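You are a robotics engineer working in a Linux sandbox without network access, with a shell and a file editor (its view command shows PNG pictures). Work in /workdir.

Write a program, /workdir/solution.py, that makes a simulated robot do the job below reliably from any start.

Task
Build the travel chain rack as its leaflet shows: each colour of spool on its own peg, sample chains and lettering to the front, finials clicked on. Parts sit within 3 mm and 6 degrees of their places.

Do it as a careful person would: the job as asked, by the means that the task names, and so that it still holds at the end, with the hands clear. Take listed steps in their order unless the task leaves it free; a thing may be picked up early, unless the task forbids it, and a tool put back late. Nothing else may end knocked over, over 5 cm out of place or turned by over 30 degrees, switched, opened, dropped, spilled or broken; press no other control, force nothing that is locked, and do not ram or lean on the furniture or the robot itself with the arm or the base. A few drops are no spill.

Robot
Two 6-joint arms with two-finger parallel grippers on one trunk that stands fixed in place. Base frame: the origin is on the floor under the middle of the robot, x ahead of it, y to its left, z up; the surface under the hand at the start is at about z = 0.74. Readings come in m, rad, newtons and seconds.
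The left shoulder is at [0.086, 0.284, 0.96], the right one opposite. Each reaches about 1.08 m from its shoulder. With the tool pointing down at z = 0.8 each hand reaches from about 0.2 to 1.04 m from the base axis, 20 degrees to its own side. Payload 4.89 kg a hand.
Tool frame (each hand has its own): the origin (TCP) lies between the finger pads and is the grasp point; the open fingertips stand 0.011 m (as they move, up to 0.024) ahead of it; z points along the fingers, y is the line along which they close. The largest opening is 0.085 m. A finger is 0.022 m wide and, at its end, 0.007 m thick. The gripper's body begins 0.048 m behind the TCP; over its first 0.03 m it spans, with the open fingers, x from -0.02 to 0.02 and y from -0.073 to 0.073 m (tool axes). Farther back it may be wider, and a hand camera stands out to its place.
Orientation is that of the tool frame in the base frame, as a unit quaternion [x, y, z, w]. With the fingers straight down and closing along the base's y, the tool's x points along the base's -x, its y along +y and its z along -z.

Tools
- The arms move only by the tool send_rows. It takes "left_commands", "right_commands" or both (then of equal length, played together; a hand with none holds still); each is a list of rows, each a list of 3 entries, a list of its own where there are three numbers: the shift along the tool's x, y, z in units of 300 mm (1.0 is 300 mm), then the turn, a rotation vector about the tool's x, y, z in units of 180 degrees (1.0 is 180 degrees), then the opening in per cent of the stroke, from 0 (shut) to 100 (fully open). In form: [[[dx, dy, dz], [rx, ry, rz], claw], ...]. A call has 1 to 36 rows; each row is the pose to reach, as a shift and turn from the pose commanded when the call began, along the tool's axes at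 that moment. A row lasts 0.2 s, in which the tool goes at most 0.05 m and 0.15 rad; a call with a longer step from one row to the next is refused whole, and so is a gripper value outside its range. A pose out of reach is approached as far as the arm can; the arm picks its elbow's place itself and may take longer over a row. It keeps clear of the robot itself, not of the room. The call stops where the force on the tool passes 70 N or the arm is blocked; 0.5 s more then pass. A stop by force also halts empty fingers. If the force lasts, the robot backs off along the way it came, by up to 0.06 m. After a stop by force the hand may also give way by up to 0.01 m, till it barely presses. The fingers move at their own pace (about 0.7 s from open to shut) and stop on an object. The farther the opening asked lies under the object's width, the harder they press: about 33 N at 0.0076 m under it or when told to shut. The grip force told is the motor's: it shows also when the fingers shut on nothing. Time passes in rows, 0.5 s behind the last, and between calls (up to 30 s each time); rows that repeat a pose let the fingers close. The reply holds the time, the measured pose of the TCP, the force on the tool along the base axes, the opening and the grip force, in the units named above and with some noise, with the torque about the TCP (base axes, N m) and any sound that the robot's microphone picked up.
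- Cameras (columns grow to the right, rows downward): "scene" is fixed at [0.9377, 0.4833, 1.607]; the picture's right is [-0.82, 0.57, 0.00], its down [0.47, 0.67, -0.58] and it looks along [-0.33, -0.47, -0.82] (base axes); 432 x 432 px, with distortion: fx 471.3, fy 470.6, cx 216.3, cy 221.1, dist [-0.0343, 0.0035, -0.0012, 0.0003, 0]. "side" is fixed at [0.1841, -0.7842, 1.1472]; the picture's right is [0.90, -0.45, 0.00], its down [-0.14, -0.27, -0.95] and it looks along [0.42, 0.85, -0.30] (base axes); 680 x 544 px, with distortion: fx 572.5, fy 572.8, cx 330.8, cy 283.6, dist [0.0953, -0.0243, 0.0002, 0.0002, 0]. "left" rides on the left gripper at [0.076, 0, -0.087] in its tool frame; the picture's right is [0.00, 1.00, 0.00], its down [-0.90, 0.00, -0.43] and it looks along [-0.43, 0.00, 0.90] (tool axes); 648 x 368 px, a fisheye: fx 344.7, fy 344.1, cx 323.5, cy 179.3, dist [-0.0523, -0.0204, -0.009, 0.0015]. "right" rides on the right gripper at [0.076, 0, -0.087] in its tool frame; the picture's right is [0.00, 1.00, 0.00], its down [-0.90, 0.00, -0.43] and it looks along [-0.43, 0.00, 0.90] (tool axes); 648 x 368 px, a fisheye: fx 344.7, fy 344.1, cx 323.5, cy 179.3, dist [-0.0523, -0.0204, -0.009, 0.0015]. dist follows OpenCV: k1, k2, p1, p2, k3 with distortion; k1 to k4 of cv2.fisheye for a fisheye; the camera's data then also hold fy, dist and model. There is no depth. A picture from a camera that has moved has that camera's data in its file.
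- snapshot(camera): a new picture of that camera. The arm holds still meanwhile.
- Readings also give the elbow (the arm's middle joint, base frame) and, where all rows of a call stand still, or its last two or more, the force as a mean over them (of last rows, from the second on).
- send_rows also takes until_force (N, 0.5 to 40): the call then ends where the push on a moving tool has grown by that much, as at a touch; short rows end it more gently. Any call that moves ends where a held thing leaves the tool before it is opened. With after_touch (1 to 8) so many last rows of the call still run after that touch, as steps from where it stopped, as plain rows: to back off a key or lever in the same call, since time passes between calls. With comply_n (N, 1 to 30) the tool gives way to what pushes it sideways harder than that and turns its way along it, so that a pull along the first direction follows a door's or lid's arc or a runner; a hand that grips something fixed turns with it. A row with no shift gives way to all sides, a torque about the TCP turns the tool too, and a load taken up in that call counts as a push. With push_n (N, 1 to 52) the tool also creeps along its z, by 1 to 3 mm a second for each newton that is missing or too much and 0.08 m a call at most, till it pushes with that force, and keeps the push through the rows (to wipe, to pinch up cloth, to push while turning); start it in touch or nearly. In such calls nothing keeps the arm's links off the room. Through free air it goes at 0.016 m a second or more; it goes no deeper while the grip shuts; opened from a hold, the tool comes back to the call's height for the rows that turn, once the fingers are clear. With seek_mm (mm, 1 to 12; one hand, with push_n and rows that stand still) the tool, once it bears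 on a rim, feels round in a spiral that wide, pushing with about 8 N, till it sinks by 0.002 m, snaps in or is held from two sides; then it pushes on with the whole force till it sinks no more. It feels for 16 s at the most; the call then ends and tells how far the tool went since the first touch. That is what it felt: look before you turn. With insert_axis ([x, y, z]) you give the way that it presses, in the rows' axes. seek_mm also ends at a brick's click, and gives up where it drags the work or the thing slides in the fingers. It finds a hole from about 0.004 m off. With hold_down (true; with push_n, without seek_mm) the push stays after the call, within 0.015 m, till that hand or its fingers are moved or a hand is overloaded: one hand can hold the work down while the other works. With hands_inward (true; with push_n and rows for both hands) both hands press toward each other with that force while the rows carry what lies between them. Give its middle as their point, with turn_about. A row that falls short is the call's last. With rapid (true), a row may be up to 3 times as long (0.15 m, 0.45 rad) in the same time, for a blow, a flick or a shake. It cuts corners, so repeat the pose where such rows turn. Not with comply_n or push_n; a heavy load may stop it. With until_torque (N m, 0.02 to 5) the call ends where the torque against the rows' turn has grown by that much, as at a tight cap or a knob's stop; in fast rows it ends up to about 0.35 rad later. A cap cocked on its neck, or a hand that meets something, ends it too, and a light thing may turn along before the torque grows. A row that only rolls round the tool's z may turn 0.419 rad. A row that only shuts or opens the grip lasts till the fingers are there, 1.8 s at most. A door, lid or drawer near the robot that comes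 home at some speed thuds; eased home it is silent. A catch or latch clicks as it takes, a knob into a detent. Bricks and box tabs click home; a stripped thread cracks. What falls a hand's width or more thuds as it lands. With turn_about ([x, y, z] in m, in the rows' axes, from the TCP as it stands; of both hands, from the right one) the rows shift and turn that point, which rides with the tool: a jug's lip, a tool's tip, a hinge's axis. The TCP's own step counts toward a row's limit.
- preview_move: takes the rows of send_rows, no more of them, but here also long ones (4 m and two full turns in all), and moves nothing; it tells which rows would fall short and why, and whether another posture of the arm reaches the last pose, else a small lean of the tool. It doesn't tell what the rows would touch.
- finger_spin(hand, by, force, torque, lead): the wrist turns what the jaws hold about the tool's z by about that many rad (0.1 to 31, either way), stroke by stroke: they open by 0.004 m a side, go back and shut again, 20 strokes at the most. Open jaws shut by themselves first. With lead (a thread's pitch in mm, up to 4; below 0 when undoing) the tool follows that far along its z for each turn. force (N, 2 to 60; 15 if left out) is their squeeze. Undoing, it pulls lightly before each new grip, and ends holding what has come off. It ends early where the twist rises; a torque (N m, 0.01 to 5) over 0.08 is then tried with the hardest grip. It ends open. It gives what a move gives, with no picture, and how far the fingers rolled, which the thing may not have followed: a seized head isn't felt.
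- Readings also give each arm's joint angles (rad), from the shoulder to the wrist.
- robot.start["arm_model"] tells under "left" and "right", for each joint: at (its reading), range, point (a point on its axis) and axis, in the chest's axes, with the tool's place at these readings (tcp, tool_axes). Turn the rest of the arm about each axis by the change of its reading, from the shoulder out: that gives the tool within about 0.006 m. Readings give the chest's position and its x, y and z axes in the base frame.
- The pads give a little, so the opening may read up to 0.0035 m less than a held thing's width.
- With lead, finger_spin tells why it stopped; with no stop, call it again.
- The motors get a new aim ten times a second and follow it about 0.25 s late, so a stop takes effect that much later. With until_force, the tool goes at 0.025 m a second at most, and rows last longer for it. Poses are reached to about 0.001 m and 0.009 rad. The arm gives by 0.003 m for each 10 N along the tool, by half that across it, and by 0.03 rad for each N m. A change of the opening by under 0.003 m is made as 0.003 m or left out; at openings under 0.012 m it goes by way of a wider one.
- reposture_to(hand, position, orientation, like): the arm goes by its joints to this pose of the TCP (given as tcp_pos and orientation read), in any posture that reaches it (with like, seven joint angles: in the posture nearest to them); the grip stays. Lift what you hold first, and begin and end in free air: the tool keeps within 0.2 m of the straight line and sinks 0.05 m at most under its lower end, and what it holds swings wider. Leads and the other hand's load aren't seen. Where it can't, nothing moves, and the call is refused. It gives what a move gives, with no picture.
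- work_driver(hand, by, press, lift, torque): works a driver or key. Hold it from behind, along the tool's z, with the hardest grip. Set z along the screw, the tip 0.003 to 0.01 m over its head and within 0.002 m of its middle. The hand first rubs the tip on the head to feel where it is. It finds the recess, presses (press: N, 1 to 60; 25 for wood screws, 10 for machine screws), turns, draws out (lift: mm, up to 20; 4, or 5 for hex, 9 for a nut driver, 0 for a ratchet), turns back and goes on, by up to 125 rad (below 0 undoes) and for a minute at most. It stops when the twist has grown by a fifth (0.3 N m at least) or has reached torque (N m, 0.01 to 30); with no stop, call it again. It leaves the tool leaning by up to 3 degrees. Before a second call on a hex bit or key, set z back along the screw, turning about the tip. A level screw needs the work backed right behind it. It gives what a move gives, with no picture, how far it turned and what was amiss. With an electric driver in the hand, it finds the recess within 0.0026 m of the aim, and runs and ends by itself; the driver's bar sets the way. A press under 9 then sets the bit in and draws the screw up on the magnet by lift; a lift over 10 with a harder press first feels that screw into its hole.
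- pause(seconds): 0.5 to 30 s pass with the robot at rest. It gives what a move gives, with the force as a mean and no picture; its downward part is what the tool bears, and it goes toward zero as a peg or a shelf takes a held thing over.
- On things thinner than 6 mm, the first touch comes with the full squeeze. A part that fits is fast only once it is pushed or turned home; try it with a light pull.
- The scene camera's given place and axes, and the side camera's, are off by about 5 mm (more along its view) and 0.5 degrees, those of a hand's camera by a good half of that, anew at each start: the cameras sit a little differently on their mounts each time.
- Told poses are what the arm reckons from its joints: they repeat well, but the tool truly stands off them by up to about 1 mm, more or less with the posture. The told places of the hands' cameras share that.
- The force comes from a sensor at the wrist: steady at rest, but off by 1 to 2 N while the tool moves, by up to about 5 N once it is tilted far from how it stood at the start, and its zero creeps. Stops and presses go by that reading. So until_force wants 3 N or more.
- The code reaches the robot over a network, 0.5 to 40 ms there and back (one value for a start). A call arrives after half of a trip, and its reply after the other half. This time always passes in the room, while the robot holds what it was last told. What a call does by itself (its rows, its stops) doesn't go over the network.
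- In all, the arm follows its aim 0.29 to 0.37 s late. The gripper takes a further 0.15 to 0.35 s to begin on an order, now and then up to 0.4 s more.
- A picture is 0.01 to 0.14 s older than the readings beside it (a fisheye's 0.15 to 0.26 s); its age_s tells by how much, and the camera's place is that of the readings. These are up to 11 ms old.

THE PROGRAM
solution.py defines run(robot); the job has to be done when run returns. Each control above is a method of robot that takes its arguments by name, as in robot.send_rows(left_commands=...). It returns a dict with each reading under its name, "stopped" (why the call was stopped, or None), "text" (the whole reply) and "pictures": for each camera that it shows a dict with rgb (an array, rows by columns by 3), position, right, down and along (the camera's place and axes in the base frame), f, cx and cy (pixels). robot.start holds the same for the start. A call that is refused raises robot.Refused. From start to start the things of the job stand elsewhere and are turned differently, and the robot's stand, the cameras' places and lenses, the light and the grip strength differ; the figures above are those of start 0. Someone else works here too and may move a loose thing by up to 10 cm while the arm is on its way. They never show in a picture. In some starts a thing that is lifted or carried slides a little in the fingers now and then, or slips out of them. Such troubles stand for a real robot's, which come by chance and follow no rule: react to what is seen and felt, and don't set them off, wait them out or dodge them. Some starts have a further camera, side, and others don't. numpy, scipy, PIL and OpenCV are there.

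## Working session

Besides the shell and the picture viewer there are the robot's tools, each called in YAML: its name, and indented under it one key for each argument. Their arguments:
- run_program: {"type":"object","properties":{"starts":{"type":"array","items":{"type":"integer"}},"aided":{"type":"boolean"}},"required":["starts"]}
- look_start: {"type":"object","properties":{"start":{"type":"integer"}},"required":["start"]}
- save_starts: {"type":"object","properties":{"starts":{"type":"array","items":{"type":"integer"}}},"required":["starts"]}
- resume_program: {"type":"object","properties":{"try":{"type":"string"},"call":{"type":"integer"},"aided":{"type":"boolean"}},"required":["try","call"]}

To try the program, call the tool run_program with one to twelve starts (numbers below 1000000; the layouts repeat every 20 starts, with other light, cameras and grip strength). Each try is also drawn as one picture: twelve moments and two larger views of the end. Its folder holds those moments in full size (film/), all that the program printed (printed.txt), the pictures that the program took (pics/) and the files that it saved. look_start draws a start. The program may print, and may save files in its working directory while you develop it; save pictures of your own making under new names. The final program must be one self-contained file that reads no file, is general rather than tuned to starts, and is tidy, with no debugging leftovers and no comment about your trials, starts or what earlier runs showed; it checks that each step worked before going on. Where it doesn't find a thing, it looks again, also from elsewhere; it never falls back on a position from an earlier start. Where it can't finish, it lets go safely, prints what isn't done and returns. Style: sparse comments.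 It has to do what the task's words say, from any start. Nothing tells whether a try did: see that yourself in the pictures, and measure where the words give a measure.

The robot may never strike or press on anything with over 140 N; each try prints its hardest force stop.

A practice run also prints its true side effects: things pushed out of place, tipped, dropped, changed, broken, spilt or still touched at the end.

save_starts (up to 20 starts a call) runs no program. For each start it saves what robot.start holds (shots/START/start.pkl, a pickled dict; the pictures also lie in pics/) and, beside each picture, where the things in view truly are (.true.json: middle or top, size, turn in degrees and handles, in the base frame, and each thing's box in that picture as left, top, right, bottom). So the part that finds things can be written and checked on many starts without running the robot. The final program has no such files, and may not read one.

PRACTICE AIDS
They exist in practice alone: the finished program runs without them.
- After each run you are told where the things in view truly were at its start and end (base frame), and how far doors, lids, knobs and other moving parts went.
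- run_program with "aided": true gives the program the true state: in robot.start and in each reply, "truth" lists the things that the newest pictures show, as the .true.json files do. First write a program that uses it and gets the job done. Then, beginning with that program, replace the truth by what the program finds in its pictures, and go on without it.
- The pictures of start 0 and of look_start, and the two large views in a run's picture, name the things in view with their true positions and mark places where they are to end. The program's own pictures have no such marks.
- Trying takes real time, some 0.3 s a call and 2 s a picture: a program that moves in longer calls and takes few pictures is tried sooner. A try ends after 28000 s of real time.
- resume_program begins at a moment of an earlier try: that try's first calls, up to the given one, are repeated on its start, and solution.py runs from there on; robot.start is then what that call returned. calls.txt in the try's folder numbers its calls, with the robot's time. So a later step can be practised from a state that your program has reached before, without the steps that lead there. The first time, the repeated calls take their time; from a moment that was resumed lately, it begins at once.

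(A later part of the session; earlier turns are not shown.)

View /workdir/v/a.png

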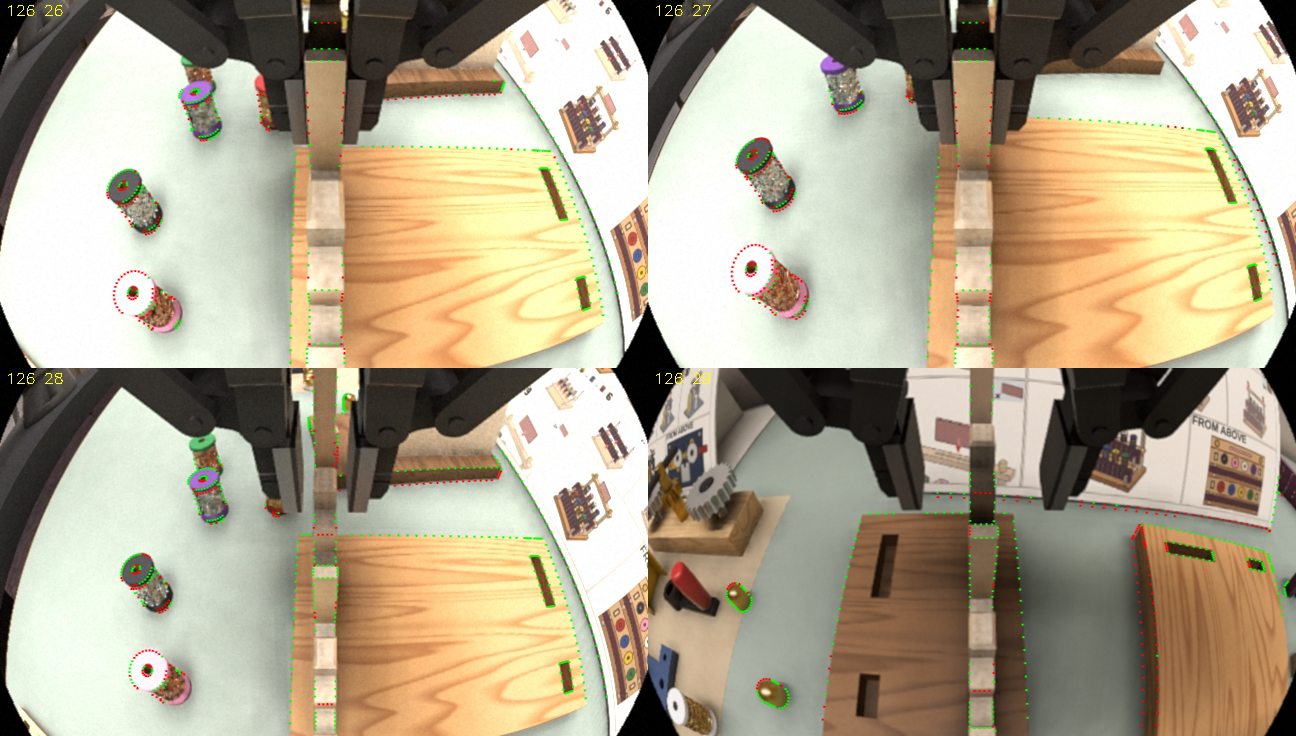

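```bash
cd /workdir && wc -l src/*.py && cat build.sh && cat src/g_job.py
```

```text
  221 src/a_geom.py
  110 src/b_parts.py
  240 src/c_see.py
  274 src/d_find.py
  131 src/d_hunt.py
  116 src/e_arm.py
  241 src/f_plan.py
  452 src/g_job.py
   81 src/y_debug.py
 1866 total
#!/bin/sh
cd /workdir
if [ "$1" = final ]; then cat src/[a-x]*.py | grep -v '#D$' > solution.py; else cat src/[a-y]*.py > solution.py; [ -n "$1" ] && echo "$1" >> solution.py; fi
python -c "import ast;ast.parse(open('solution.py').read())"; wc -l solution.py
# ---------------------------------------------------------------- the job

# entry is how far above its seat a part first meets what it sits on
Step = namedtuple('Step', 'kind colour seat support entry')
STEPS = [
    *(Step('cheek', None, (x, 0, 8), 'base', 13) for x in (90, -90)),
    *(Step('shelf', None, seat, 'cheek', 13) for seat in ((0, -31, 61), (0, 35, 106))),
    *(Step('spool', c, (x, 35, 116), 'shelf', 26.3) for x, c in zip(PEGS, ('black', 'pink', 'white', 'purple'))),
    *(Step('spool', c, (x, -31, 71), 'shelf', 26.3) for x, c in zip(PEGS, ('red', 'blue', 'yellow', 'green'))),
    *(Step('bar', None, seat, 'cheek', 28) for seat in ((0, 4.2, 78), (0, -61.2, 33))),
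    Step('rail', None, (0, 66, 191), 'cheek', 22.6),
    *(Step('finial', None, (x, 66, 205), 'cheek', 8.6) for x in (-90, 90)),
    Step('sign', None, (0, 66, 196), 'rail', 9),
]
# x, y, z, yaw and lean of the tool
LOOKOUTS = {
    'left': [(740, 520, 1070, -90, -15), (680, 380, 1070, -90, 0), (690, 300, 1070, 0, -5), (600, 230, 1060, 50, -5),
             (480, 280, 1050, 0, -15), (540, 480, 1070, -40, -15)],
    'right': [(700, -200, 1060, 90, 0), (650, -60, 1060, 0, -10), (480, -30, 1050, 0, -15), (430, -270, 1050, 0, -15),
              (600, -330, 1050, 0, -15), (790, -330, 1070, 0, 0), (760, -220, 1070, -90, -10)],
}


class Job:
    def __init__(self, robot):
        self.arms = [Arm(robot, side) for side in ('left', 'right')]
        self.parts, self.clutter = [], None
        self.load = self.in_hand = self.held_width = None
        self.variety, self.unclicked = itertools.cycle((0, 35, -35)), 0

    @property
    def arm(self):
        return self.arms[0]

    @property
    def known(self):
        return [part for part in self.parts if not part.lost]

    @property
    def rack(self):
        return [part for part in self.parts if part.seat is not None]

    def of_kind(self, kind):
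        return [part for part in self.parts if part.kind == kind]

    def fitting(self, step):
        return [part for part in self.of_kind(step.kind) if part.colour == step.colour]

    def steps_left(self):
        return [step for step in STEPS if not any(part.seat == step.seat for part in self.parts)]

    def planner(self, *left_out):
        return Planner(self.arms, without(self.known, self.load, *left_out), self.clutter)

    # ---- moving

    def body(self):
        """Points on the hand and on what it holds."""
        points = hand_points(round(max(self.arm.width, self.arm.opening)))
        return np.r_[points, apply(self.in_hand, self.load.solid.skin)] if self.load else points

    def above(self, tool, least):
        tool = backed(tool, least)
        return shift(z=self.planner().lift_needed(tool, self.body(), 15)) @ tool

    def go(self, *stops, **options):
        """Moves the arm and tells whether it arrived; raises if the load slips out."""
        start = self.arm.pose
        arrived = self.arm.go(*stops, **options)
        if self.load and self.arm.width < min(self.held_width - 3, 0.75 * self.held_width):
            part, self.load = self.load, None
            back = (start - self.arm.pose)[:3, 3]
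            part.pose, part.lost = shift(*unit(back) * min(70, norm(back))) @ self.arm.pose @ self.in_hand, True
            raise Trouble(f'the {part.name} slipped out')
        return arrived

    def travel(self, goal):
        for _ in range(2):
            if self.go(*self.planner().route(goal, self.body()), rest=3):
                return
        raise Trouble(f"the arm was stopped: {self.arm.reply['stopped']}")

    def fly(self, goal, rest=0):
        """Takes the empty hand to a high pose, over everything on the table."""
        self.arm.go(self.arm.drawn_in(shift(z=max(0, 1060 - self.arm.pose[2, 3])) @ self.arm.pose), goal, rest=rest)

    def park(self):
        self.fly(tool_down((330, 620 * self.arm.outward, 1100)))

    def use(self, arm):
        if arm is not self.arm:
            self.park()
            self.arms.reverse()

    # ---- looking

    def tour(self):
        views, turned = [], next(self.variety)
        for arm in list(self.arms):
            self.use(arm)
            self.fly(arm.drawn_in(shift(z=max(0, 1060 - arm.pose[2, 3])) @ arm.pose))
            arm.opening = arm.STROKE
            for x, y, z, yaw, lean in LOOKOUTS[arm.side]:
                self.fly(arm.drawn_in(tool_down((x, y, z), yaw + turned, lean)), rest=3)
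                views.append(arm.look())
        return views

    def survey(self):
        views = []
        for _ in range(3):
            views += self.tour()
            self.parts = take_stock(self.arms, views)
            log_stock(self.parts)  #D
            if all(sum(part.merit > sure for part in self.of_kind(kind)) == count for kind, count, sure in STOCK):
                break
        for kind, count, _ in STOCK:
            if len(self.of_kind(kind)) < count:
                raise Trouble(f'a {kind} is not to be seen')
        self.clutter = Clutter(views, self.parts)
        self.of_kind('base')[0].seat = (0, 0, 0)

    def look_around(self, spot):
        self.use(min(self.arms, key=lambda arm: max(norm((spot - arm.root)[:2]), 800)))
        arm, views, turned = self.arm, [], next(self.variety)
        for yaw, lean in ((-80, 15), (0, -15), (0, 20), (80, 15)):
            tool = tool_down(spot, bearing(spot - arm.root) + yaw + turned, lean) @ shift(-25, 0, -220)
            self.travel(self.above(arm.drawn_in(tool), 0))
            views.append(arm.look())
        return views

    def confirm(self, parts, views, slack):
        """Fits the parts as one, and tells whether they are still about where they were."""
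        poses = [part.pose for part in parts]
        share = settle(parts, views, slack, self.known)
        log('confirm', parts[0].name, len(parts), share, untwist(inv(poses[0]) @ parts[0].pose) * DEG)  #D
        log_parts(self.known)  #D
        if share < 0.5:
            for part, pose in zip(parts, poses):
                part.pose = pose
        return share >= 0.5

    def refind(self, part, views, chart, sure):
        """Moves a lost part to where it most likely lies; it stays lost unless that is sure."""
        group = [part] + [other for other in self.parts if other.carrier is part]
        riders = [(rider.kind, inv(part.pose) @ rider.pose) for rider in group[1:]]
        others = without(self.known, *group)
        found = find(part, 1, views, others, chart, rests(part.kind), riders)
        for new, *_ in found:
            new.merit *= self.clutter.discount(new)
        log('refind', part.name, [(s, fmt(p.middle), round(tilt(p.pose))) for s, _, p in DBG[-1][:3]])  #D
        LOG['views'][-1].setdefault('hunts', []).append((part.kind, part.colour, (part.pose, part.origin), len(views), [(p.kind, p.pose, p.colour, p.seat) for p in others]))  #D
        if part.kind in SITES and not (found and found[0][0].merit > 0.85):
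            found += [[new] for new in Hunt(part, views, others, self.clutter).find()]
            log('hunted', [(round(float(g[0].merit), 2), fmt(g[0].middle), round(tilt(g[0].pose))) for g in found[:4]])  #D
        best, before = max(found, key=lambda new: new[0].merit, default=None), part.pose
        if best and best[0].merit > 0.4:
            for member, new in zip(group, best):
                member.pose = new.pose
            part.lost, part.front_known = best[0].merit < sure, bool(riders) or best[0].front_known
            face(part, views, self.known)
            if part.kind == 'sign' and part.pose[:, 0] @ before[:, 0] < 0:
                # a sign falls without spinning round, which tells its head from its foot
                part.pose = part.pose @ shift(z=50) @ turn('y', 180)

    def relocate(self, part):
        """Looks for a part that is not where it was, and for others that may have gone with it."""
        last = part.pose
        for wide, sure in ((False, 0.7), (False, 0.55), (True, 0.8), (False, 0.55)):
            spot = part.middle * (1, 1, 0) + UP * (part.middle[2] if part.seat else TABLE + 20)
            views = self.tour() if wide else self.look_around(spot)
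            if part.seat and self.confirm(self.rack if part.kind == 'base' else [part], views, 2):
                part.lost = False
                return
            if part.kind != 'base':
                part.seat = part.carrier = None
            for other in without(self.known, *self.rack):
                if norm(other.middle - spot) < 220 and other.kind not in ('easel', 'leaflet'):
                    if sum(t.count > 25 for t in traces([other], views, 1, without(self.known, other))) > 1:
                        other.lost = not self.confirm([other], views, 3)
            for other in self.parts:
                if other.lost:
                    self.refind(other, views, Chart() if wide else Chart(spot[:2] - 300, spot[:2] + 300), sure)
            log_parts(self.known)  #D
            if not part.lost:
                return
        part.pose = last
        raise Trouble(f'the {part.name} is not to be seen')

    def check_load(self, views):
        """Finds how the part sits in the fingers."""
        def fitted(sag, slack, bonus):
            pose = shift(z=-sag) @ tool @ self.in_hand
            move, share = fit([part.at(pose)], views, pads, slack)
            return share + bonus, move @ pose

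        part, tool = self.load, views[0].tool
        pads = tool @ shift(z=tip_reach(views[0].width) - 8)
        # a cheek is seen edge-on, which tells little of a slide
        doubt, swing = (0.2, 2) if part.kind == 'cheek' and len(views) == 1 else (0.08, 6)
        fits = [fitted(0, (2, 0.3, 0.3, 0.3, 0, 0.5), doubt), fitted(0, (8, 0.3, 8, 0.3, swing, 0.5), 0)]
        if fits[0][0] < 0.6 + doubt:
            fits += [fitted(sag, (3, 0.3, 4, 0.3, swing / 2, 0.5), -0.02) for sag in (10, 16, 22, 28)]
        log('in hand', *[x for s, p in [(fits[0][0] - doubt, fits[0][1]), max(fits[1:], key=lambda f: f[0])] for x in (s, untwist(inv(pads) @ p @ inv(tool @ self.in_hand) @ pads) * DEG)], views[0].width)  #D
        part.pose = max(fits, key=lambda found: found[0])[1]
        self.in_hand = inv(tool) @ part.pose

    # ---- taking and placing

    def close_on(self, part, hold):
        """Brings the fingers round the part, which has just been seen, and shuts them."""
        arm, tool, start = hold.arm, part.pose @ hold.grasp.tool, hold.arm.pose
        if arm.opening != hold.opening:
            arm.grip(hold.opening)
        way = unit((start - tool)[:3, 3])
        way = unit(way - (way @ tool[:3, 1]) * tool[:3, 1]) * (norm((start - tool)[:3, 3]) - 5)
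        if not arm.go(shift(*way) @ tool, tool, until_force=6) and apart(arm.pose, tool)[0] > 2.5:
            arm.go(start)
            raise Trouble(f'the fingers met something above the {part.name}')
        arm.grip(0)
        if abs(arm.width - hold.grasp.width) > 3.5:
            arm.grip(hold.opening)
            arm.go(start)
            raise Trouble(f'the fingers missed the {part.name}')
        off = untwist(inv(arm.pose) @ tool) * (1, 0, 1, 0, 1, 0)
        self.load, self.in_hand, self.held_width = part, twist(off) @ inv(hold.grasp.tool), arm.width
        part.seat = part.carrier = None

    def take(self, part, hold):
        self.use(hold.arm)
        part.pose = hold.pose
        self.arm.opening = max(hold.opening, 45)
        self.travel(self.above(part.pose @ hold.grasp.tool, 45))
        if not self.confirm([part], [self.arm.look()], 5):
            part.lost = True
            raise Trouble(f'the {part.name} has been moved')
        part.origin, part.lost = part.pose, True
        self.close_on(part, hold)
        part.lost = False
        self.go(shift(z=22) @ self.arm.pose, step=12)

    def hand_over(self, hold):
        giver, part, width = self.arm, self.load, self.held_width
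        self.travel(hold.pose @ inv(self.in_hand))
        hold.arm.opening = max(hold.opening, 45)
        hold.arm.go(hold.pose @ hold.grasp.tool @ shift(z=-70), rest=3)
        try:
            self.check_load([giver.look(), hold.arm.look()])
            log_parts(self.known)  #D
            self.close_on(part, hold)
        except Trouble:
            hold.arm.go(tool_down((330, 620 * hold.arm.outward, 1100)))
            raise
        giver.grip(width + 14)
        giver.go(giver.pose @ shift(z=-80), step=20)
        self.use(hold.arm)

    def let_go(self, pose):
        self.load.pose = self.load.origin = pose
        self.arm.grip(self.held_width + EASE)
        self.load = None
        self.go(shift(z=30) @ self.arm.pose, step=15)

    def set_down(self, pose):
        self.travel(self.above(pose @ inv(self.in_hand), 35))
        self.check_load([self.arm.look()])
        tool = pose @ inv(self.in_hand)
        self.go(shift(z=10) @ tool, until_force=5)
        self.go(shift(z=-4) @ tool, step=2, until_force=4)
        self.load.lost = (self.arm.pose - tool)[2, 3] > 3
        self.let_go(pose)

    def supports(self, step):
        parts = [part for part in self.rack if part.kind == step.support]
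        ranges = [norm(np.subtract(part.seat, step.seat)) for part in parts]
        return [part for part, far in zip(parts, ranges) if far < min(ranges) + 1]

    def seat_of(self, step):
        supports = sorted(self.supports(step), key=lambda part: part.seat)
        offsets = [np.subtract(step.seat, part.seat) for part in supports]
        if len(supports) == 1:
            return supports[0].pose @ shift(*offsets[0])
        left, right = (apply(part.pose, offset * (0, 1, 1)) for part, offset in zip(supports, offsets))
        return shift(*(left + right) / 2) @ turn('z', bearing(right - left))

    def aim(self, step, twin):
        """Looks at the load and the rack; gives the tool's pose with the load on its seat."""
        views = [self.arm.look()]
        self.check_load(views)
        if not self.confirm(self.rack, views, 5):
            self.rack[0].lost = True
            raise Trouble('the rack has been moved')
        for support in self.supports(step):
            self.confirm([support], views, 1)
        return self.seat_of(step) @ twin @ inv(self.in_hand)

    def feel_in(self, step, tool, drop):
        """Lowers the load onto its seat; where it lands on a rim, tries again a little aside."""
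        across = turn('z', bearing(tool[:, 1]) - 90)
        nudges, centre, stops = grid(np.arange(-5, 6), np.arange(-2, 3), [0]) * 1.2, np.zeros(3), []
        for _ in range(20):
            k = norm((nudges - centre) * (1, 2.2, 0)).argmin()
            nudge, nudges = nudges[k], np.delete(nudges, k, 0)
            aimed = shift(*apply(across, nudge)) @ tool
            clear = max([step.entry, *stops]) + 4
            self.go(shift(z=clear) @ aimed, shift(z=drop or -2.5) @ aimed, step=1.5, until_force=6)
            short = (self.arm.pose - tool)[2, 3]
            log('inserted', nudge, short, inv(across)[:3, :3] @ (self.arm.pose - aimed)[:3, 3], inv(across)[:3, :3] @ self.arm.force)  #D
            if short < max(drop + 3.5, min(step.entry - 5, 7) + np.clip(clear - 4 - step.entry, 0, 6)):
                return
            if short < min([step.entry, *stops]) - 0.7:
                centre = nudge
            stops.append(short)
            self.go(shift(z=max(clear - short, 4) + 1) @ self.arm.pose, step=10)
        raise Trouble(f'the {self.load.name} does not go onto its seat')

    def click_on(self, finial):
        hold = self.planner(finial).pressing(finial)
        self.use(hold.arm)
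        tool, self.arm.opening = hold.pose @ hold.grasp.tool, 0
        self.travel(self.above(tool, 25))
        for push in (22, 30, 40):
            self.go(shift(z=5) @ tool, until_force=5)
            self.go(shift(z=-0.65 * push) @ tool, step=0.9, until_force=push)
            log('pressed', push, (self.arm.pose - tool)[:3, 3], self.arm.force, self.arm.sounds)  #D
            self.go(shift(z=15) @ self.arm.pose, step=5)
            if any(word in sound for arm in self.arms for sound in arm.sounds for word in ('snap', 'click')):
                return True
        return False

    def insert(self, step, hold):
        part, twin = self.load, inv(self.seat_of(step)) @ hold.pose
        self.travel(self.above(hold.pose @ inv(self.in_hand), step.entry + 35))
        for arm in self.arms:
            arm.sounds.clear()
        tool = self.aim(step, twin)
        self.go(shift(z=(self.arm.pose - tool)[2, 3] - 5) @ tool, shift(z=step.entry + 5) @ tool, rest=3, until_force=5)
        tool = self.aim(step, twin)
        self.feel_in(step, tool, hold.drop)
        self.let_go(self.seat_of(step))
        part.seat, part.carrier = step.seat, self.rack[0]
        self.travel(self.above(tool, 70))
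        if not self.confirm([part], [self.arm.look()], 1.5):
            part.lost = True
            self.relocate(part)
        if not part.seat:
            raise Trouble(f'the {part.name} is not on its seat')
        if part.kind == 'finial' and not self.click_on(part):
            self.unclicked += 1

    # ---- choosing

    def ways(self, steps):
        """Lists of (holds, part, step) that bring one of the steps nearer, the straightest first."""
        def goals(step):
            return [self.seat_of(step) @ twin for twin in twins(step.kind)]

        def to_seats(method, parts):
            return [(method(self.planner(part), part, goals(step)), part, step) for part in parts for step in steps]

        def to_table(method, parts):
            return [(method(self.planner(part), part, self.planner().clearings(part)), part, None) for part in parts]

        alike = self.fitting(steps[0])
        loose = [part for part in alike if part.seat is None]
        yield to_seats(Planner.transfer, loose)
        for part in loose:
            for other in without(self.parts, part, *self.rack):
                if other.kind in SITES and other.distance(apply(part.pose, part.solid.core)).min() < 60:
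                    if self.planner(part, other).transfer(part, goals(steps[0])):
                        yield to_table(Planner.transfer, [other])
        if steps[0].kind == 'cheek' and all(tilt(part.pose) < 10 for part in loose):
            yield to_seats(Planner.transfer, without(alike, *loose))
        yield to_table(Planner.transfer, loose)
        yield to_seats(Planner.handover, loose)
        yield to_table(Planner.handover, loose)
        yield to_table(Planner.rescue, loose)

    def choose(self, steps):
        def cost(holds, part, step):
            # of a pair, the harder one goes first, and leaves a way for the other
            rest = [plan_cost(way[0]) for way in ways if way[1] is not part and way[2] is not step]
            return 0.9 * plan_cost(holds) + min(rest, default=20)

        for ways in self.ways(steps):
            ways = [way for way in ways if way[0]]
            if ways:
                return min(ways, key=lambda way: cost(*way))
        raise Trouble(f'there is no way to take and place the {steps[0].kind}')

    def advance(self):
        """Moves one part: onto its seat or, where that takes more than one go, to a better place."""
        steps = self.steps_left()
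        steps = [step for step in steps if step.kind == steps[0].kind in ('cheek', 'finial')] or steps[:1]
        for part in self.rack[:1] + self.fitting(steps[0]):
            if part.lost:
                self.relocate(part)
            if not part.front_known:
                face(part, self.look_around(part.middle), self.known)
                part.front_known = True
        holds, part, step = self.choose(steps)
        log('== plan', part.name, 'to', step and step.seat, describe(holds))  #D
        self.take(part, holds[0])
        if len(holds) > 2:
            self.hand_over(holds[1])
        if step:
            self.insert(step, holds[-1])
        else:
            self.set_down(holds[-1].pose)

    def unload(self):
        """Stands what the hand still holds on a free piece of the table."""
        part, grasp = self.load, Grasp(0, inv(self.in_hand), self.held_width)
        poses = [pose @ rest for pose in self.planner().clearings(part) for rest in rests(part.kind)]
        self.set_down(min(poses, key=lambda pose: strain(self.arm, pose @ grasp.tool) + tilt(pose) / 90))
        part.lost = True

    def build(self):
        self.survey()
        tries = Counter()
        while self.steps_left():
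            step = self.steps_left()[0]
            tries[step] += 1
            if tries[step] > 8:
                raise Trouble(f'the {step.kind} takes too many tries')
            try:
                if self.load:
                    self.unload()
                self.advance()
            except Trouble as trouble:
                print(f'{trouble}; trying again')
                log('TROUBLE', trouble)  #D

    def withdraw(self):
        if self.load:
            with suppress(Trouble):
                self.unload()
        self.park()


def run(robot):
    job = Job(robot)
    try:
        job.build()
        job.look_around(job.rack[0].middle + 110 * UP)  #D
        log_parts(job.known)  #D
    except (Trouble, robot.Refused) as trouble:
        print(f'stopping: {trouble}')
    job.withdraw()
    for step in job.steps_left():
        print('not done:', *filter(None, (step.colour, step.kind)))
    if job.unclicked:
        print(f'not done: {job.unclicked} of the finials gave no click')
```

```bash
cd /workdir && cat src/f_plan.py src/e_arm.py src/y_debug.py
```

```text
# ---------------------------------------------------------------- planning

# kind: width, the part's axis that the fingers close along, places for the pads 11 mm behind their tips
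SITES = {
    'cheek': (10, 0, grid([0], (-45, -35, -25, -15, -5, 10, 25, 40), (42, 65, 75, 88))),
    'shelf': (34, 1, grid(range(-60, 61, 20), [0], (12.8, 15.3, 17))),
    'rail': (24, 1, grid(range(-60, 61, 20), [0], (13.3, 15.8, 17.5))),
    'bar': (14, 1, grid((-40, 0, 40), [0], (42, 48, 51, 54))),
    'spool': (27, 1, grid([0], [0], (28, 35, 41))),
    'finial': (16, 1, grid([0], [0], (14, 16.3, 17.8))),
    'sign': (5, 1, grid((-25, -15, 0, 15, 25), [0], (38, 45))),
}
LEANS = (0, -10, 10, -20, 20, -30, 30, -45, 45)
EASE = 6.0
Grasp = namedtuple('Grasp', 'cost tool width')
# a hand at a part's pose: how wide it opens there, and from how high it lets go
Hold = namedtuple('Hold', 'cost arm grasp pose opening drop')


def twins(kind):
    """Turns that leave a part as it was."""
    angles = range(0, 360, 15) if kind in ROUND else (0, 180) if kind in ('shelf', 'rail') else (0,)
    return [turn('z', angle) for angle in angles]


def backed(tool, distance):
    """The tool drawn upward, in the plane of its pads."""
    return shift(*distance * unit(UP - tool[2, 1] * tool[:3, 1])) @ tool


def rated(kind, tool, width, cost):
    """The grasp in a list, if both pads bear on the part and nothing else of the hand touches it."""
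    solid, tip = SOLIDS[kind], tip_reach(width)
    pad = grid(np.linspace(-10, 10, 11), [width / 2 - 1.5], tip - np.arange(0.5, 24))
    touch = (solid.distance(apply(tool, [pad, pad * (1, -1, 1)])) < 0).all(0).mean() * (2 if kind in ROUND else 1)
    if touch < 0.12 or solid.distance(apply(tool, hand_points(width + 12))).min() < 5:
        return []
    lever = apply(inv(tool), solid.core.mean(0))[0]
    return [Grasp(cost + 0.8 * max(0, 1 - touch) + 30 * max(0, 0.25 - touch) + (lever / 55) ** 2, tool, width)]


@lru_cache(None)
def grasps(kind):
    """Poses of the tool in the frame of an upright part, the soundest first."""
    width, axis, sites = SITES[kind]
    found = []
    for site, flip, lean in itertools.product(sites, (0,) if kind in ROUND else (0, 180), LEANS):
        tool = tool_down(site, flip + 90 * (axis == 0), lean) @ shift(z=11 - tip_reach(width))
        cost = abs(lean) / 20
        if kind in ROUND and abs(lean) == 45:
            # the fingertips keep within the part's girth, so that it can also be taken lying
            tool = shift(np.sign(lean) * (width / 2 - 16.3)) @ tool
        if SOLIDS[kind].high[0] > 100:
            # with one end under the camera, a slide along the part shows
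            cost += (1.5 if kind == 'bar' else 0.3) * max(0, 1 - site @ tool[:3, 0] / 30)
        found += rated(kind, tool, width, cost)
    return sorted(found, key=lambda grasp: grasp.cost)


@lru_cache(None)
def odd_grasps(kind):
    """Grasps from all sides, for a part that has fallen over."""
    found = []
    sides = Rotation.create_group('O').as_matrix().round()
    if kind in ROUND:
        sides = sides[np.unique(sides[:, 2], axis=0, return_index=True)[1]]
    for axes, x in itertools.product(sides, np.arange(-12, 13) * (3.5 if kind in ROUND else 12.5)):
        skin = SOLIDS[kind].skin @ axes
        strip = skin[np.abs(skin[:, 0] - x) < 11.9]
        if len(strip) and np.ptp(strip[:, 1]) < 60:
            low, high = strip.min(0), strip.max(0)
            width = round(high[1] - low[1])
            for lean in (0, -20, 20, -45, 45):
                depth = min(high[2] - 0.8 - 11 * abs(np.sin(np.radians(lean))), low[2] + 20)
                tip = frame(axes) @ shift(x, (low[1] + high[1]) / 2, depth) @ turn('y', lean)
                found += rated(kind, tip @ shift(z=-tip_reach(width)), width, abs(lean) / 20)
    return sorted(found, key=lambda grasp: grasp.cost)


def clearance(points, parts, enough):
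    least, low, high = enough, points.min(0), points.max(0)
    for part in parts:
        a, b = part.bounds + ((-max(least, 0),), (max(least, 0),))
        if (a < high).all() and (b > low).all():
            near = points[((points > a) & (points < b)).all(1)]
            if len(near):
                least = min(least, part.distance(near).min())
    return least


def room(arm, tool, points, parts, enough):
    """How far the arm, and the points that ride on its tool, stay from the parts."""
    return min(clearance(apply(tool, points), parts, enough),
               clearance(arm.spine(tool), parts, enough + arm.GIRTH) - arm.GIRTH)


def strain(arm, tool):
    """The cost of a posture."""
    if tool[2, 2] > -0.55:
        return np.inf
    roll, stretch = abs(np.degrees(arm.stance(tool)[6])), arm.stretch(shift(z=45) @ tool)
    if max(stretch, arm.stretch(tool)) > arm.REACH or stretch < 260 or roll > 168:
        return np.inf
    return max(0, stretch - 760) / 80 + 0.3 * (roll / 168) ** 2


class Planner:
    """Finds holds and routes among the parts and the clutter; the first arm is preferred."""

    def __init__(self, arms, parts, clutter):
        self.arms, self.parts, self.clutter = arms, parts, clutter

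    def crowding(self, arm, tool, opening):
        """The cost of how near the hand comes to things, at the pose and on its way up."""
        points = hand_points(opening)
        if apply(tool, points)[:, 2].min() < TABLE + 0.3 or arm.spine(tool)[:, 2].min() < TABLE + arm.GIRTH + 8:
            return np.inf
        least = 10.0
        for lift in (0, 20, 45):
            least = room(arm, backed(tool, lift), points, self.parts, least)
            if least < 0.3:
                return np.inf
        return 1.5 * (1 - least / 10) ** 3 + 4 * (1 - room(arm, tool, points, [self.clutter], 25) / 25) ** 2

    def hold(self, arm, grasp, poses, limit, eases=(22, 14, 8), drops=(0,)):
        """The cheapest hold under the limit at one of the part's poses, if there is one."""
        best = None
        options = [(strain(arm, pose @ grasp.tool), pose) for pose in poses]
        for cost, pose in sorted(options, key=lambda option: option[0]):
            for (k, ease), drop in itertools.product(enumerate(eases), drops):
                total = cost + 0.1 * k + 0.06 * drop
                if total < limit:
                    total += self.crowding(arm, shift(z=drop) @ pose @ grasp.tool, grasp.width + ease)
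                    if total < limit:
                        best, limit = Hold(total, arm, grasp, pose, grasp.width + ease, drop), total
        return best

    def placing(self, arm, grasp, part, goals, limit):
        return self.hold(arm, grasp, goals, limit, (EASE,), range(0, 16, 3) if part.kind == 'bar' else (0,))

    def transfer(self, part, goals, choice=grasps, limit=9.0):
        """The holds that take the part to one of the goals in one go."""
        best, starts = None, [part.pose]
        if part.kind == 'spool':
            starts.append(part.pose @ shift(z=43) @ turn('x', 180))
        if part.kind in ROUND:
            starts = [start @ twin for start in starts for twin in twins(part.kind)]
        for grasp, (k, arm) in itertools.product(choice(part.kind), enumerate(self.arms)):
            spare = limit - grasp.cost - 0.25 * k
            if spare > 0 and sum(min(strain(arm, p @ grasp.tool) for p in poses) for poses in (starts, goals)) < spare:
                taking = self.hold(arm, grasp, starts, spare)
                placing = taking and self.placing(arm, grasp, part, goals, spare - taking.cost)
                if placing:
                    best, limit = [taking, placing], limit - spare + taking.cost + placing.cost - 0.03
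        return best

    def rescue(self, part, goals):
        """The holds that take the part out of a tight place and lay it down, any way up, at one of the goals."""
        spins = twins(part.kind)[::6] if part.kind in ROUND else [np.eye(4)]
        return self.transfer(part, [goal @ rest @ spin for goal in goals for rest in rests(part.kind) for spin in spins],
                             odd_grasps, 16.0)

    def handover(self, part, goals):
        """The holds that take the part to one of the goals by way of both hands."""
        pairs = []
        for giver, taker in (self.arms, self.arms[::-1]) if part.kind not in ROUND else ():
            takings = [self.hold(giver, grasp, [part.pose], 9) for grasp in odd_grasps(part.kind)]
            placings = [self.placing(taker, grasp, part, goals, 9) for grasp in grasps(part.kind) if any(takings)]
            pairs += itertools.product(filter(None, takings), filter(None, placings))
        for taking, placing in sorted(pairs, key=plan_cost):
            meeting = self.meeting(taking, placing)
            if meeting is not None:
                return [taking, placing._replace(pose=meeting, opening=placing.grasp.width + 22), placing]
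        return None

    @staticmethod
    def meeting(taking, placing):
        """A pose of the part in the air at which both hands can hold it, each from its own side."""
        a, b = taking.grasp.tool, placing.grasp.tool
        if not -0.35 < a[:3, 2] @ b[:3, 2] < 0.45:
            return None
        giver = cKDTree(apply(a, hand_points(taking.grasp.width + 14)))
        if min(giver.query(apply(b @ shift(z=z), hand_points(placing.grasp.width + 22)), distance_upper_bound=20)[0].min()
               for z in (0, -30)) < 10:
            return None
        up, left = -unit(a[:3, 2] + b[:3, 2]), unit(b[:3, 2] - a[:3, 2]) * taking.arm.outward
        between = frame(np.array([np.cross(left, up), left, up]).T, (a + b)[:3, 3] / 2)
        for yaw in (0, -25, 25):
            pose = shift(480, 0, 1120) @ turn('z', yaw) @ inv(between)
            if strain(taking.arm, pose @ a) + strain(placing.arm, pose @ b) < np.inf:
                return pose
        return None

    def pressing(self, finial):
        """The hold with which the shut fingers press on a finial's dome."""
        poses, holds = [finial.pose @ twin for twin in twins('finial')], []
        for (k, arm), lean in itertools.product(enumerate(self.arms), LEANS[:7]):
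            grasp = Grasp(k + abs(lean) / 8, tool_down((0, 0, 14), 0, lean) @ shift(z=-8 - tip_reach(0)), 0)
            holds.append(self.hold(arm, grasp, poses, 20, (0,)))
        if not any(holds):
            raise Trouble('there is no way to press the finial')
        return min(filter(None, holds), key=lambda hold: hold.cost + hold.grasp.cost)

    def clearings(self, part):
        """Upright poses on free pieces of the table that both arms reach."""
        def cost(pose):
            free = clearance(apply(pose, part.solid.core), [*self.parts, self.clutter], 70)
            return norm(pose[:2, 3] - (520, 0)) / 25 - free

        yaws = (0,) if part.kind in ROUND else (0, 45, 90, 135)
        poses = [shift(x, y, TABLE) @ turn('z', yaw) for x, y, yaw in grid(range(400, 701, 40), range(-480, 361, 40), yaws)]
        flips = twins(part.kind if part.kind in ROUND else 'rail')
        return [pose @ flip for pose in sorted(poses, key=cost)[:3] for flip in flips]

    def lift_needed(self, tool, points, margin):
        arm = self.arms[0]
        for lift in range(0, 450, 10):
            if room(arm, arm.drawn_in(shift(z=lift) @ tool), points, [*self.parts, self.clutter], margin) >= margin:
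                return lift
        raise Trouble('there is no way past the things on the table')

    def route(self, goal, points):
        """Poses that lead straight up, over whatever is in the way, and straight down to the goal."""
        arm = self.arms[0]
        stops = [arm.pose] + arm.between(arm.pose, goal, 35, 7.5)
        heights = []
        for k, stop in enumerate(stops):
            floor = max(0, TABLE + 25 - apply(stop, points)[:, 2].min())
            margin = min(30, 14 + 8 * min(k, len(stops) - 1 - k))
            heights.append(stop[2, 3] + floor + self.lift_needed(shift(z=floor) @ stop, points, margin))
        heights = ndimage.maximum_filter1d(heights, 3)
        heights = np.minimum(np.maximum.accumulate(heights), np.maximum.accumulate(heights[::-1])[::-1])
        raised = [shift(z=height - stop[2, 3]) @ stop for height, stop in zip(heights, stops)]
        path = arm.between(stops[0], raised[0], 35) + raised[1:] + arm.between(raised[-1], goal, 35)
        return [arm.drawn_in(pose) for pose in path]


def plan_cost(holds):
    return sum(hold.cost + hold.grasp.cost / 2 for hold in holds)


# ---------------------------------------------------------------- arms

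def tool_down(at, yaw=0.0, lean=0.0):
    """A tool pose whose camera looks toward yaw; lean swings the fingers that way."""
    return shift(*at) @ turn('z', yaw) @ turn('y', 180 - lean)


class Arm:
    LINKS, WRIST, SIDESTEP, LENGTH = (425.0, 392.0), 100.0, 134.0, 242.0
    REACH, GIRTH, STROKE = 803.0, 58.0, 85.3

    def __init__(self, robot, side):
        self.robot, self.side = robot, side
        self.outward = 1 if side == 'left' else -1
        self.mount, self.cast, self.sounds = MOUNT, None, []
        self.root = 1000 * (np.array(robot.start['chest position']) + (0.06, 0.42 * self.outward, 0))
        self.read(robot.start)
        self.opening, self.commanded = self.width, self.pose

    def read(self, reply):
        def told(name):
            return np.array(reply[f'{self.side}_{name}'], float)
        self.pose = frame(Rotation.from_quat(told('orientation')).as_matrix(), 1000 * told('tcp_pos'))
        self.width = round(1000 * float(told('gripper_width')), 1)
        self.force = told('mean force' if f'{self.side}_mean force' in reply else 'wrist_force')
        self.reply = reply
        if reply.get('heard'):
            self.sounds.append(str(reply['heard']))

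    def plane(self, wrist):
        """The way out along the arm and the way across it."""
        flat = (wrist - self.root)[:2]
        angle = np.arctan2(flat[1], flat[0]) + self.outward * np.arcsin(min(1, self.SIDESTEP / norm(flat)))
        return np.array([np.cos(angle), np.sin(angle), 0]), np.array([-np.sin(angle), np.cos(angle), 0])

    def stance(self, tool):
        """Wrist centre, finger direction and roll: straight lines in these stay within the joints' ranges."""
        z = tool[:3, 2]
        wrist = tool[:3, 3] - self.LENGTH * z
        ahead = unit(np.cross(z, self.plane(wrist)[1]))
        return np.r_[wrist, z, np.arctan2(-tool[:3, 0] @ np.cross(z, ahead), -tool[:3, 0] @ ahead)]

    def tool_at(self, stance):
        z = unit(stance[3:6])
        ahead = unit(np.cross(z, self.plane(stance[:3])[1]))
        x = -np.cos(stance[6]) * ahead - np.sin(stance[6]) * np.cross(z, ahead)
        return frame(np.array([x, np.cross(z, x), z]).T, stance[:3] + self.LENGTH * z)

    def joints(self, tool):
        """The wrist centre, the joint before it, the forearm's end and the elbow."""
        stance = self.stance(tool)
        across = self.plane(stance[:3])[1]
        knuckle = stance[:3] - self.WRIST * unit(np.cross(stance[3:6], across))
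        span = knuckle + self.outward * self.SIDESTEP * across - self.root
        along = (self.LINKS[0] ** 2 - self.LINKS[1] ** 2 + span @ span) / (2 * norm(span))
        rise = np.sqrt(max(self.LINKS[0] ** 2 - along ** 2, 0))
        return stance[:3], knuckle, self.root + span, self.root + along * unit(span) + rise * np.cross(unit(span), across)

    def stretch(self, tool):
        return norm(self.joints(tool)[2] - self.root)

    def drawn_in(self, tool):
        """The pose, brought toward the shoulder as far as the arm's reach asks."""
        for _ in range(6):
            excess = self.stretch(tool) - self.REACH
            if excess > 0:
                tool = shift(*(-excess * unit((self.stance(tool)[:3] - self.root) * (1, 1, 0)))) @ tool
        return tool

    def spine(self, tool):
        """Points along the middle of the wrist and the forearm."""
        joints = self.joints(tool)
        return np.concatenate([np.linspace(a, b, 8) for a, b in zip(joints, joints[1:])])

    def between(self, a, b, step=45.0, swing=8.0):
        start, end = self.stance(a), self.stance(b)
        count = 1
        while True:
            poses = [self.tool_at(start + (end - start) * k / count) for k in range(count + 1)]
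            excess = np.max([np.divide(apart(p, q), (step, swing)) for p, q in zip(poses, poses[1:])])
            if excess <= 1:
                return poses[1:]
            count = int(np.ceil(count * excess))

    def send(self, poses, **options):
        """Plays the poses as rows; tells whether all of them ran."""
        claw = float(np.clip(self.opening / self.STROKE * 100, 0, 100))
        for first in range(0, len(poses), 36):
            batch = poses[first:first + 36]
            steps = [untwist(inv(self.commanded) @ pose) for pose in batch]
            rows = [[(s[:3] / 300).tolist(), (s[3:] / np.pi).tolist(), claw] for s in steps]
            self.read(self.robot.send_rows(**{f'{self.side}_commands': rows}, **options))
            log_move(self, batch, options)  #D
            # the commanded pose is not told: it is reckoned, and drawn toward the measured one
            if self.reply['stopped'] or max(np.divide(apart(batch[-1], self.pose), (8, 3))) > 1:
                self.commanded = self.pose
                return False
            self.commanded = batch[-1] @ twist(0.3 * untwist(inv(batch[-1]) @ self.pose))
        return True

    def go(self, *stops, step=45.0, rest=0, **options):
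        stops = [self.pose, *stops]
        poses = [pose for a, b in zip(stops, stops[1:]) for pose in self.between(a, b, step)]
        return self.send(poses + stops[-1:] * rest, **options)

    def grip(self, opening):
        self.opening = opening
        self.send([self.commanded])

    def look(self):
        """A picture; the arm has to have been at rest for a moment, since pictures come late."""
        reply = self.robot.snapshot(camera=self.side)
        log_view(self, reply)  #D
        return View(reply['pictures'][self.side], self)


DBG = []
DEG = np.array([1, 1, 1, 57.3, 57.3, 57.3])
LOG = dict(text=[], views=[], calls=0, clock=0)
def fmt(a):
    if isinstance(a, np.ndarray): return '[' + ' '.join(f'{x:.1f}' if abs(x) >= 1 else f'{x:.2f}' for x in a.ravel()) + ']'
    if isinstance(a, (float, np.floating)): return f'{a:.2f}'
    return str(a)
def log(*a):
    LOG['text'].append(f"{LOG['clock']:.0f}s v{len(LOG['views'])-1} " + ' '.join(map(fmt, a)))
def log_move(arm, batch, options):
    r = arm.reply; LOG['calls'] += 1; LOG['clock'] = r.get('clock', 0)
    extra = {k: str(v).replace('the force on the tool changed by as much as was asked; the commanded pose now lies on the row\'s line, as far along as the tool got', 'touch')[:150] for k, v in r.items() if not k.startswith(('left', 'right', 'chest', 'stopped in')) and k not in ('text', 'pictures', 'clock', 'truth', 'taken') and v}
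    log('   move', LOG['calls'], arm.side[0], len(batch), arm.pose[:3, 3], 'err', (arm.pose - batch[-1])[:3, 3], 'F', arm.force, 'w', arm.width, options or '', extra or '')
def log_view(arm, reply):
    LOG['calls'] += 1
    pic = dict(reply['pictures'][arm.side]); pic['rgb'] = cv2.imencode('.png', np.asarray(pic['rgb']))[1]
    truth = reply.get('truth')
    LOG['views'].append(dict(tag='', pic=pic, pose=arm.pose, width=arm.width, side=arm.side, cal=(arm.mount, 0, arm.cast), truth=truth, call=LOG['calls']))
def log_parts(parts):
    if LOG['views']: LOG['views'][-1]['parts'] = [(p.kind, p.pose, p.colour, p.seat) for p in parts if p.kind in SOLIDS]
def log_stock(parts):
    log('stock', ' '.join(f'{p.kind[:3]} {p.merit:.2f}' for p in parts if p.merit)); log_parts(parts)
def describe(holds):
    out = [f'cost {plan_cost(holds):.2f}']
    for h in holds:
        t = h.pose @ h.grasp.tool
        if h is not holds[-1]: out.append(h.arm.side + ' ' + fmt(apply(h.grasp.tool, (0, 0, tip_reach(h.grasp.width) - 11))))
        out.append(f"(c{h.cost:.1f} lean {180-tilt(t):.0f} open {h.opening:.0f} drop {h.drop} roll {np.degrees(h.arm.stance(t)[6]):.0f} str {h.arm.stretch(t):.0f})")
    return ' '.join(out)
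def test_survey(robot):
    job = Job(robot); job.survey(); log_parts(job.parts)
def test_drops(robot):
    seed = int(np.asarray(robot.start['pictures']['left']['rgb']).sum()) % 100003
    rng = np.random.default_rng(seed)
    odds = dict(cheek=0.2, shelf=0.25, spool=0.25, bar=0.35, rail=0.5, finial=0.5, sign=0.7)
    odds.update(ODDS)
    take, travel, pending, done = Job.take, Job.travel, [], set()
    def take2(self, part, hold):
        take(self, part, hold)
        if part not in done and rng.random() < odds[part.kind]: pending.append(1)
        done.add(part)
    def travel2(self, goal):
        if pending and self.load:
            pending.clear(); arm = self.arm
            stops = [arm.pose] + self.planner().route(goal, self.body())
            poses = [p for a, b in zip(stops, stops[1:]) for p in arm.between(a, b)]
            k = min(int(rng.integers(0, 6)), max(len(poses) - 4, 0)); poses = poses[:k + 3]
            rows = [[(s[:3] / 300).tolist(), (s[3:] / np.pi).tolist(), 0 if i < k else (self.held_width + 6) / .853] for i, s in enumerate(untwist(inv(arm.commanded) @ p) for p in poses)]
            start = arm.pose
            arm.read(robot.send_rows(**{f'{arm.side}_commands': rows})); arm.commanded = arm.pose if arm.reply['stopped'] else poses[-1]
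            log_move(arm, poses, {}); log('== DROP', self.load.name, k, (arm.pose - start)[:3, 3])
            arm.grip(0)
            part, self.load = self.load, None
            if arm.width > 2: arm.grip(80); arm.grip(0)
            back = (start - arm.pose)[:3, 3]
            part.pose, part.lost = shift(*unit(back) * min(70, norm(back))) @ arm.pose @ self.in_hand, True
            raise Trouble(f'DROP {part.name}')
        travel(self, goal)
    close_on = Job.close_on
    def close2(self, part, hold):
        pose = part.pose
        if part not in done and rng.random() < odds.get('slide', 0.15) * (3 if part.kind == 'cheek' else 1):
            tip = apply(hold.grasp.tool, (0, 0, tip_reach(hold.grasp.width)))[2]
            top = dict(cheek=98 if tip > 45 else 53, shelf=10, finial=16).get(part.kind, part.solid.high[2])
            sag = rng.uniform(0.4, 1) * np.clip(top - tip - 6, 0, 26)
            part.pose = shift(z=sag) @ pose; log('== SLIDE', part.name, sag); done.add(part)
        close_on(self, part, hold)
    Job.take, Job.travel, Job.close_on = take2, travel2, close2
    _run(robot)
ODDS = {}
TEST = None
_run = run
def run(robot):
    import pickle, time
    t0 = time.time()
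    try:
        (TEST or _run)(robot)
    finally:
        log('real', time.time() - t0, 'cpu', time.process_time())
        open('log.txt', 'w').write('\n'.join(LOG['text']) + '\n')
        pickle.dump(LOG['views'], open('log.pkl', 'wb'))
```

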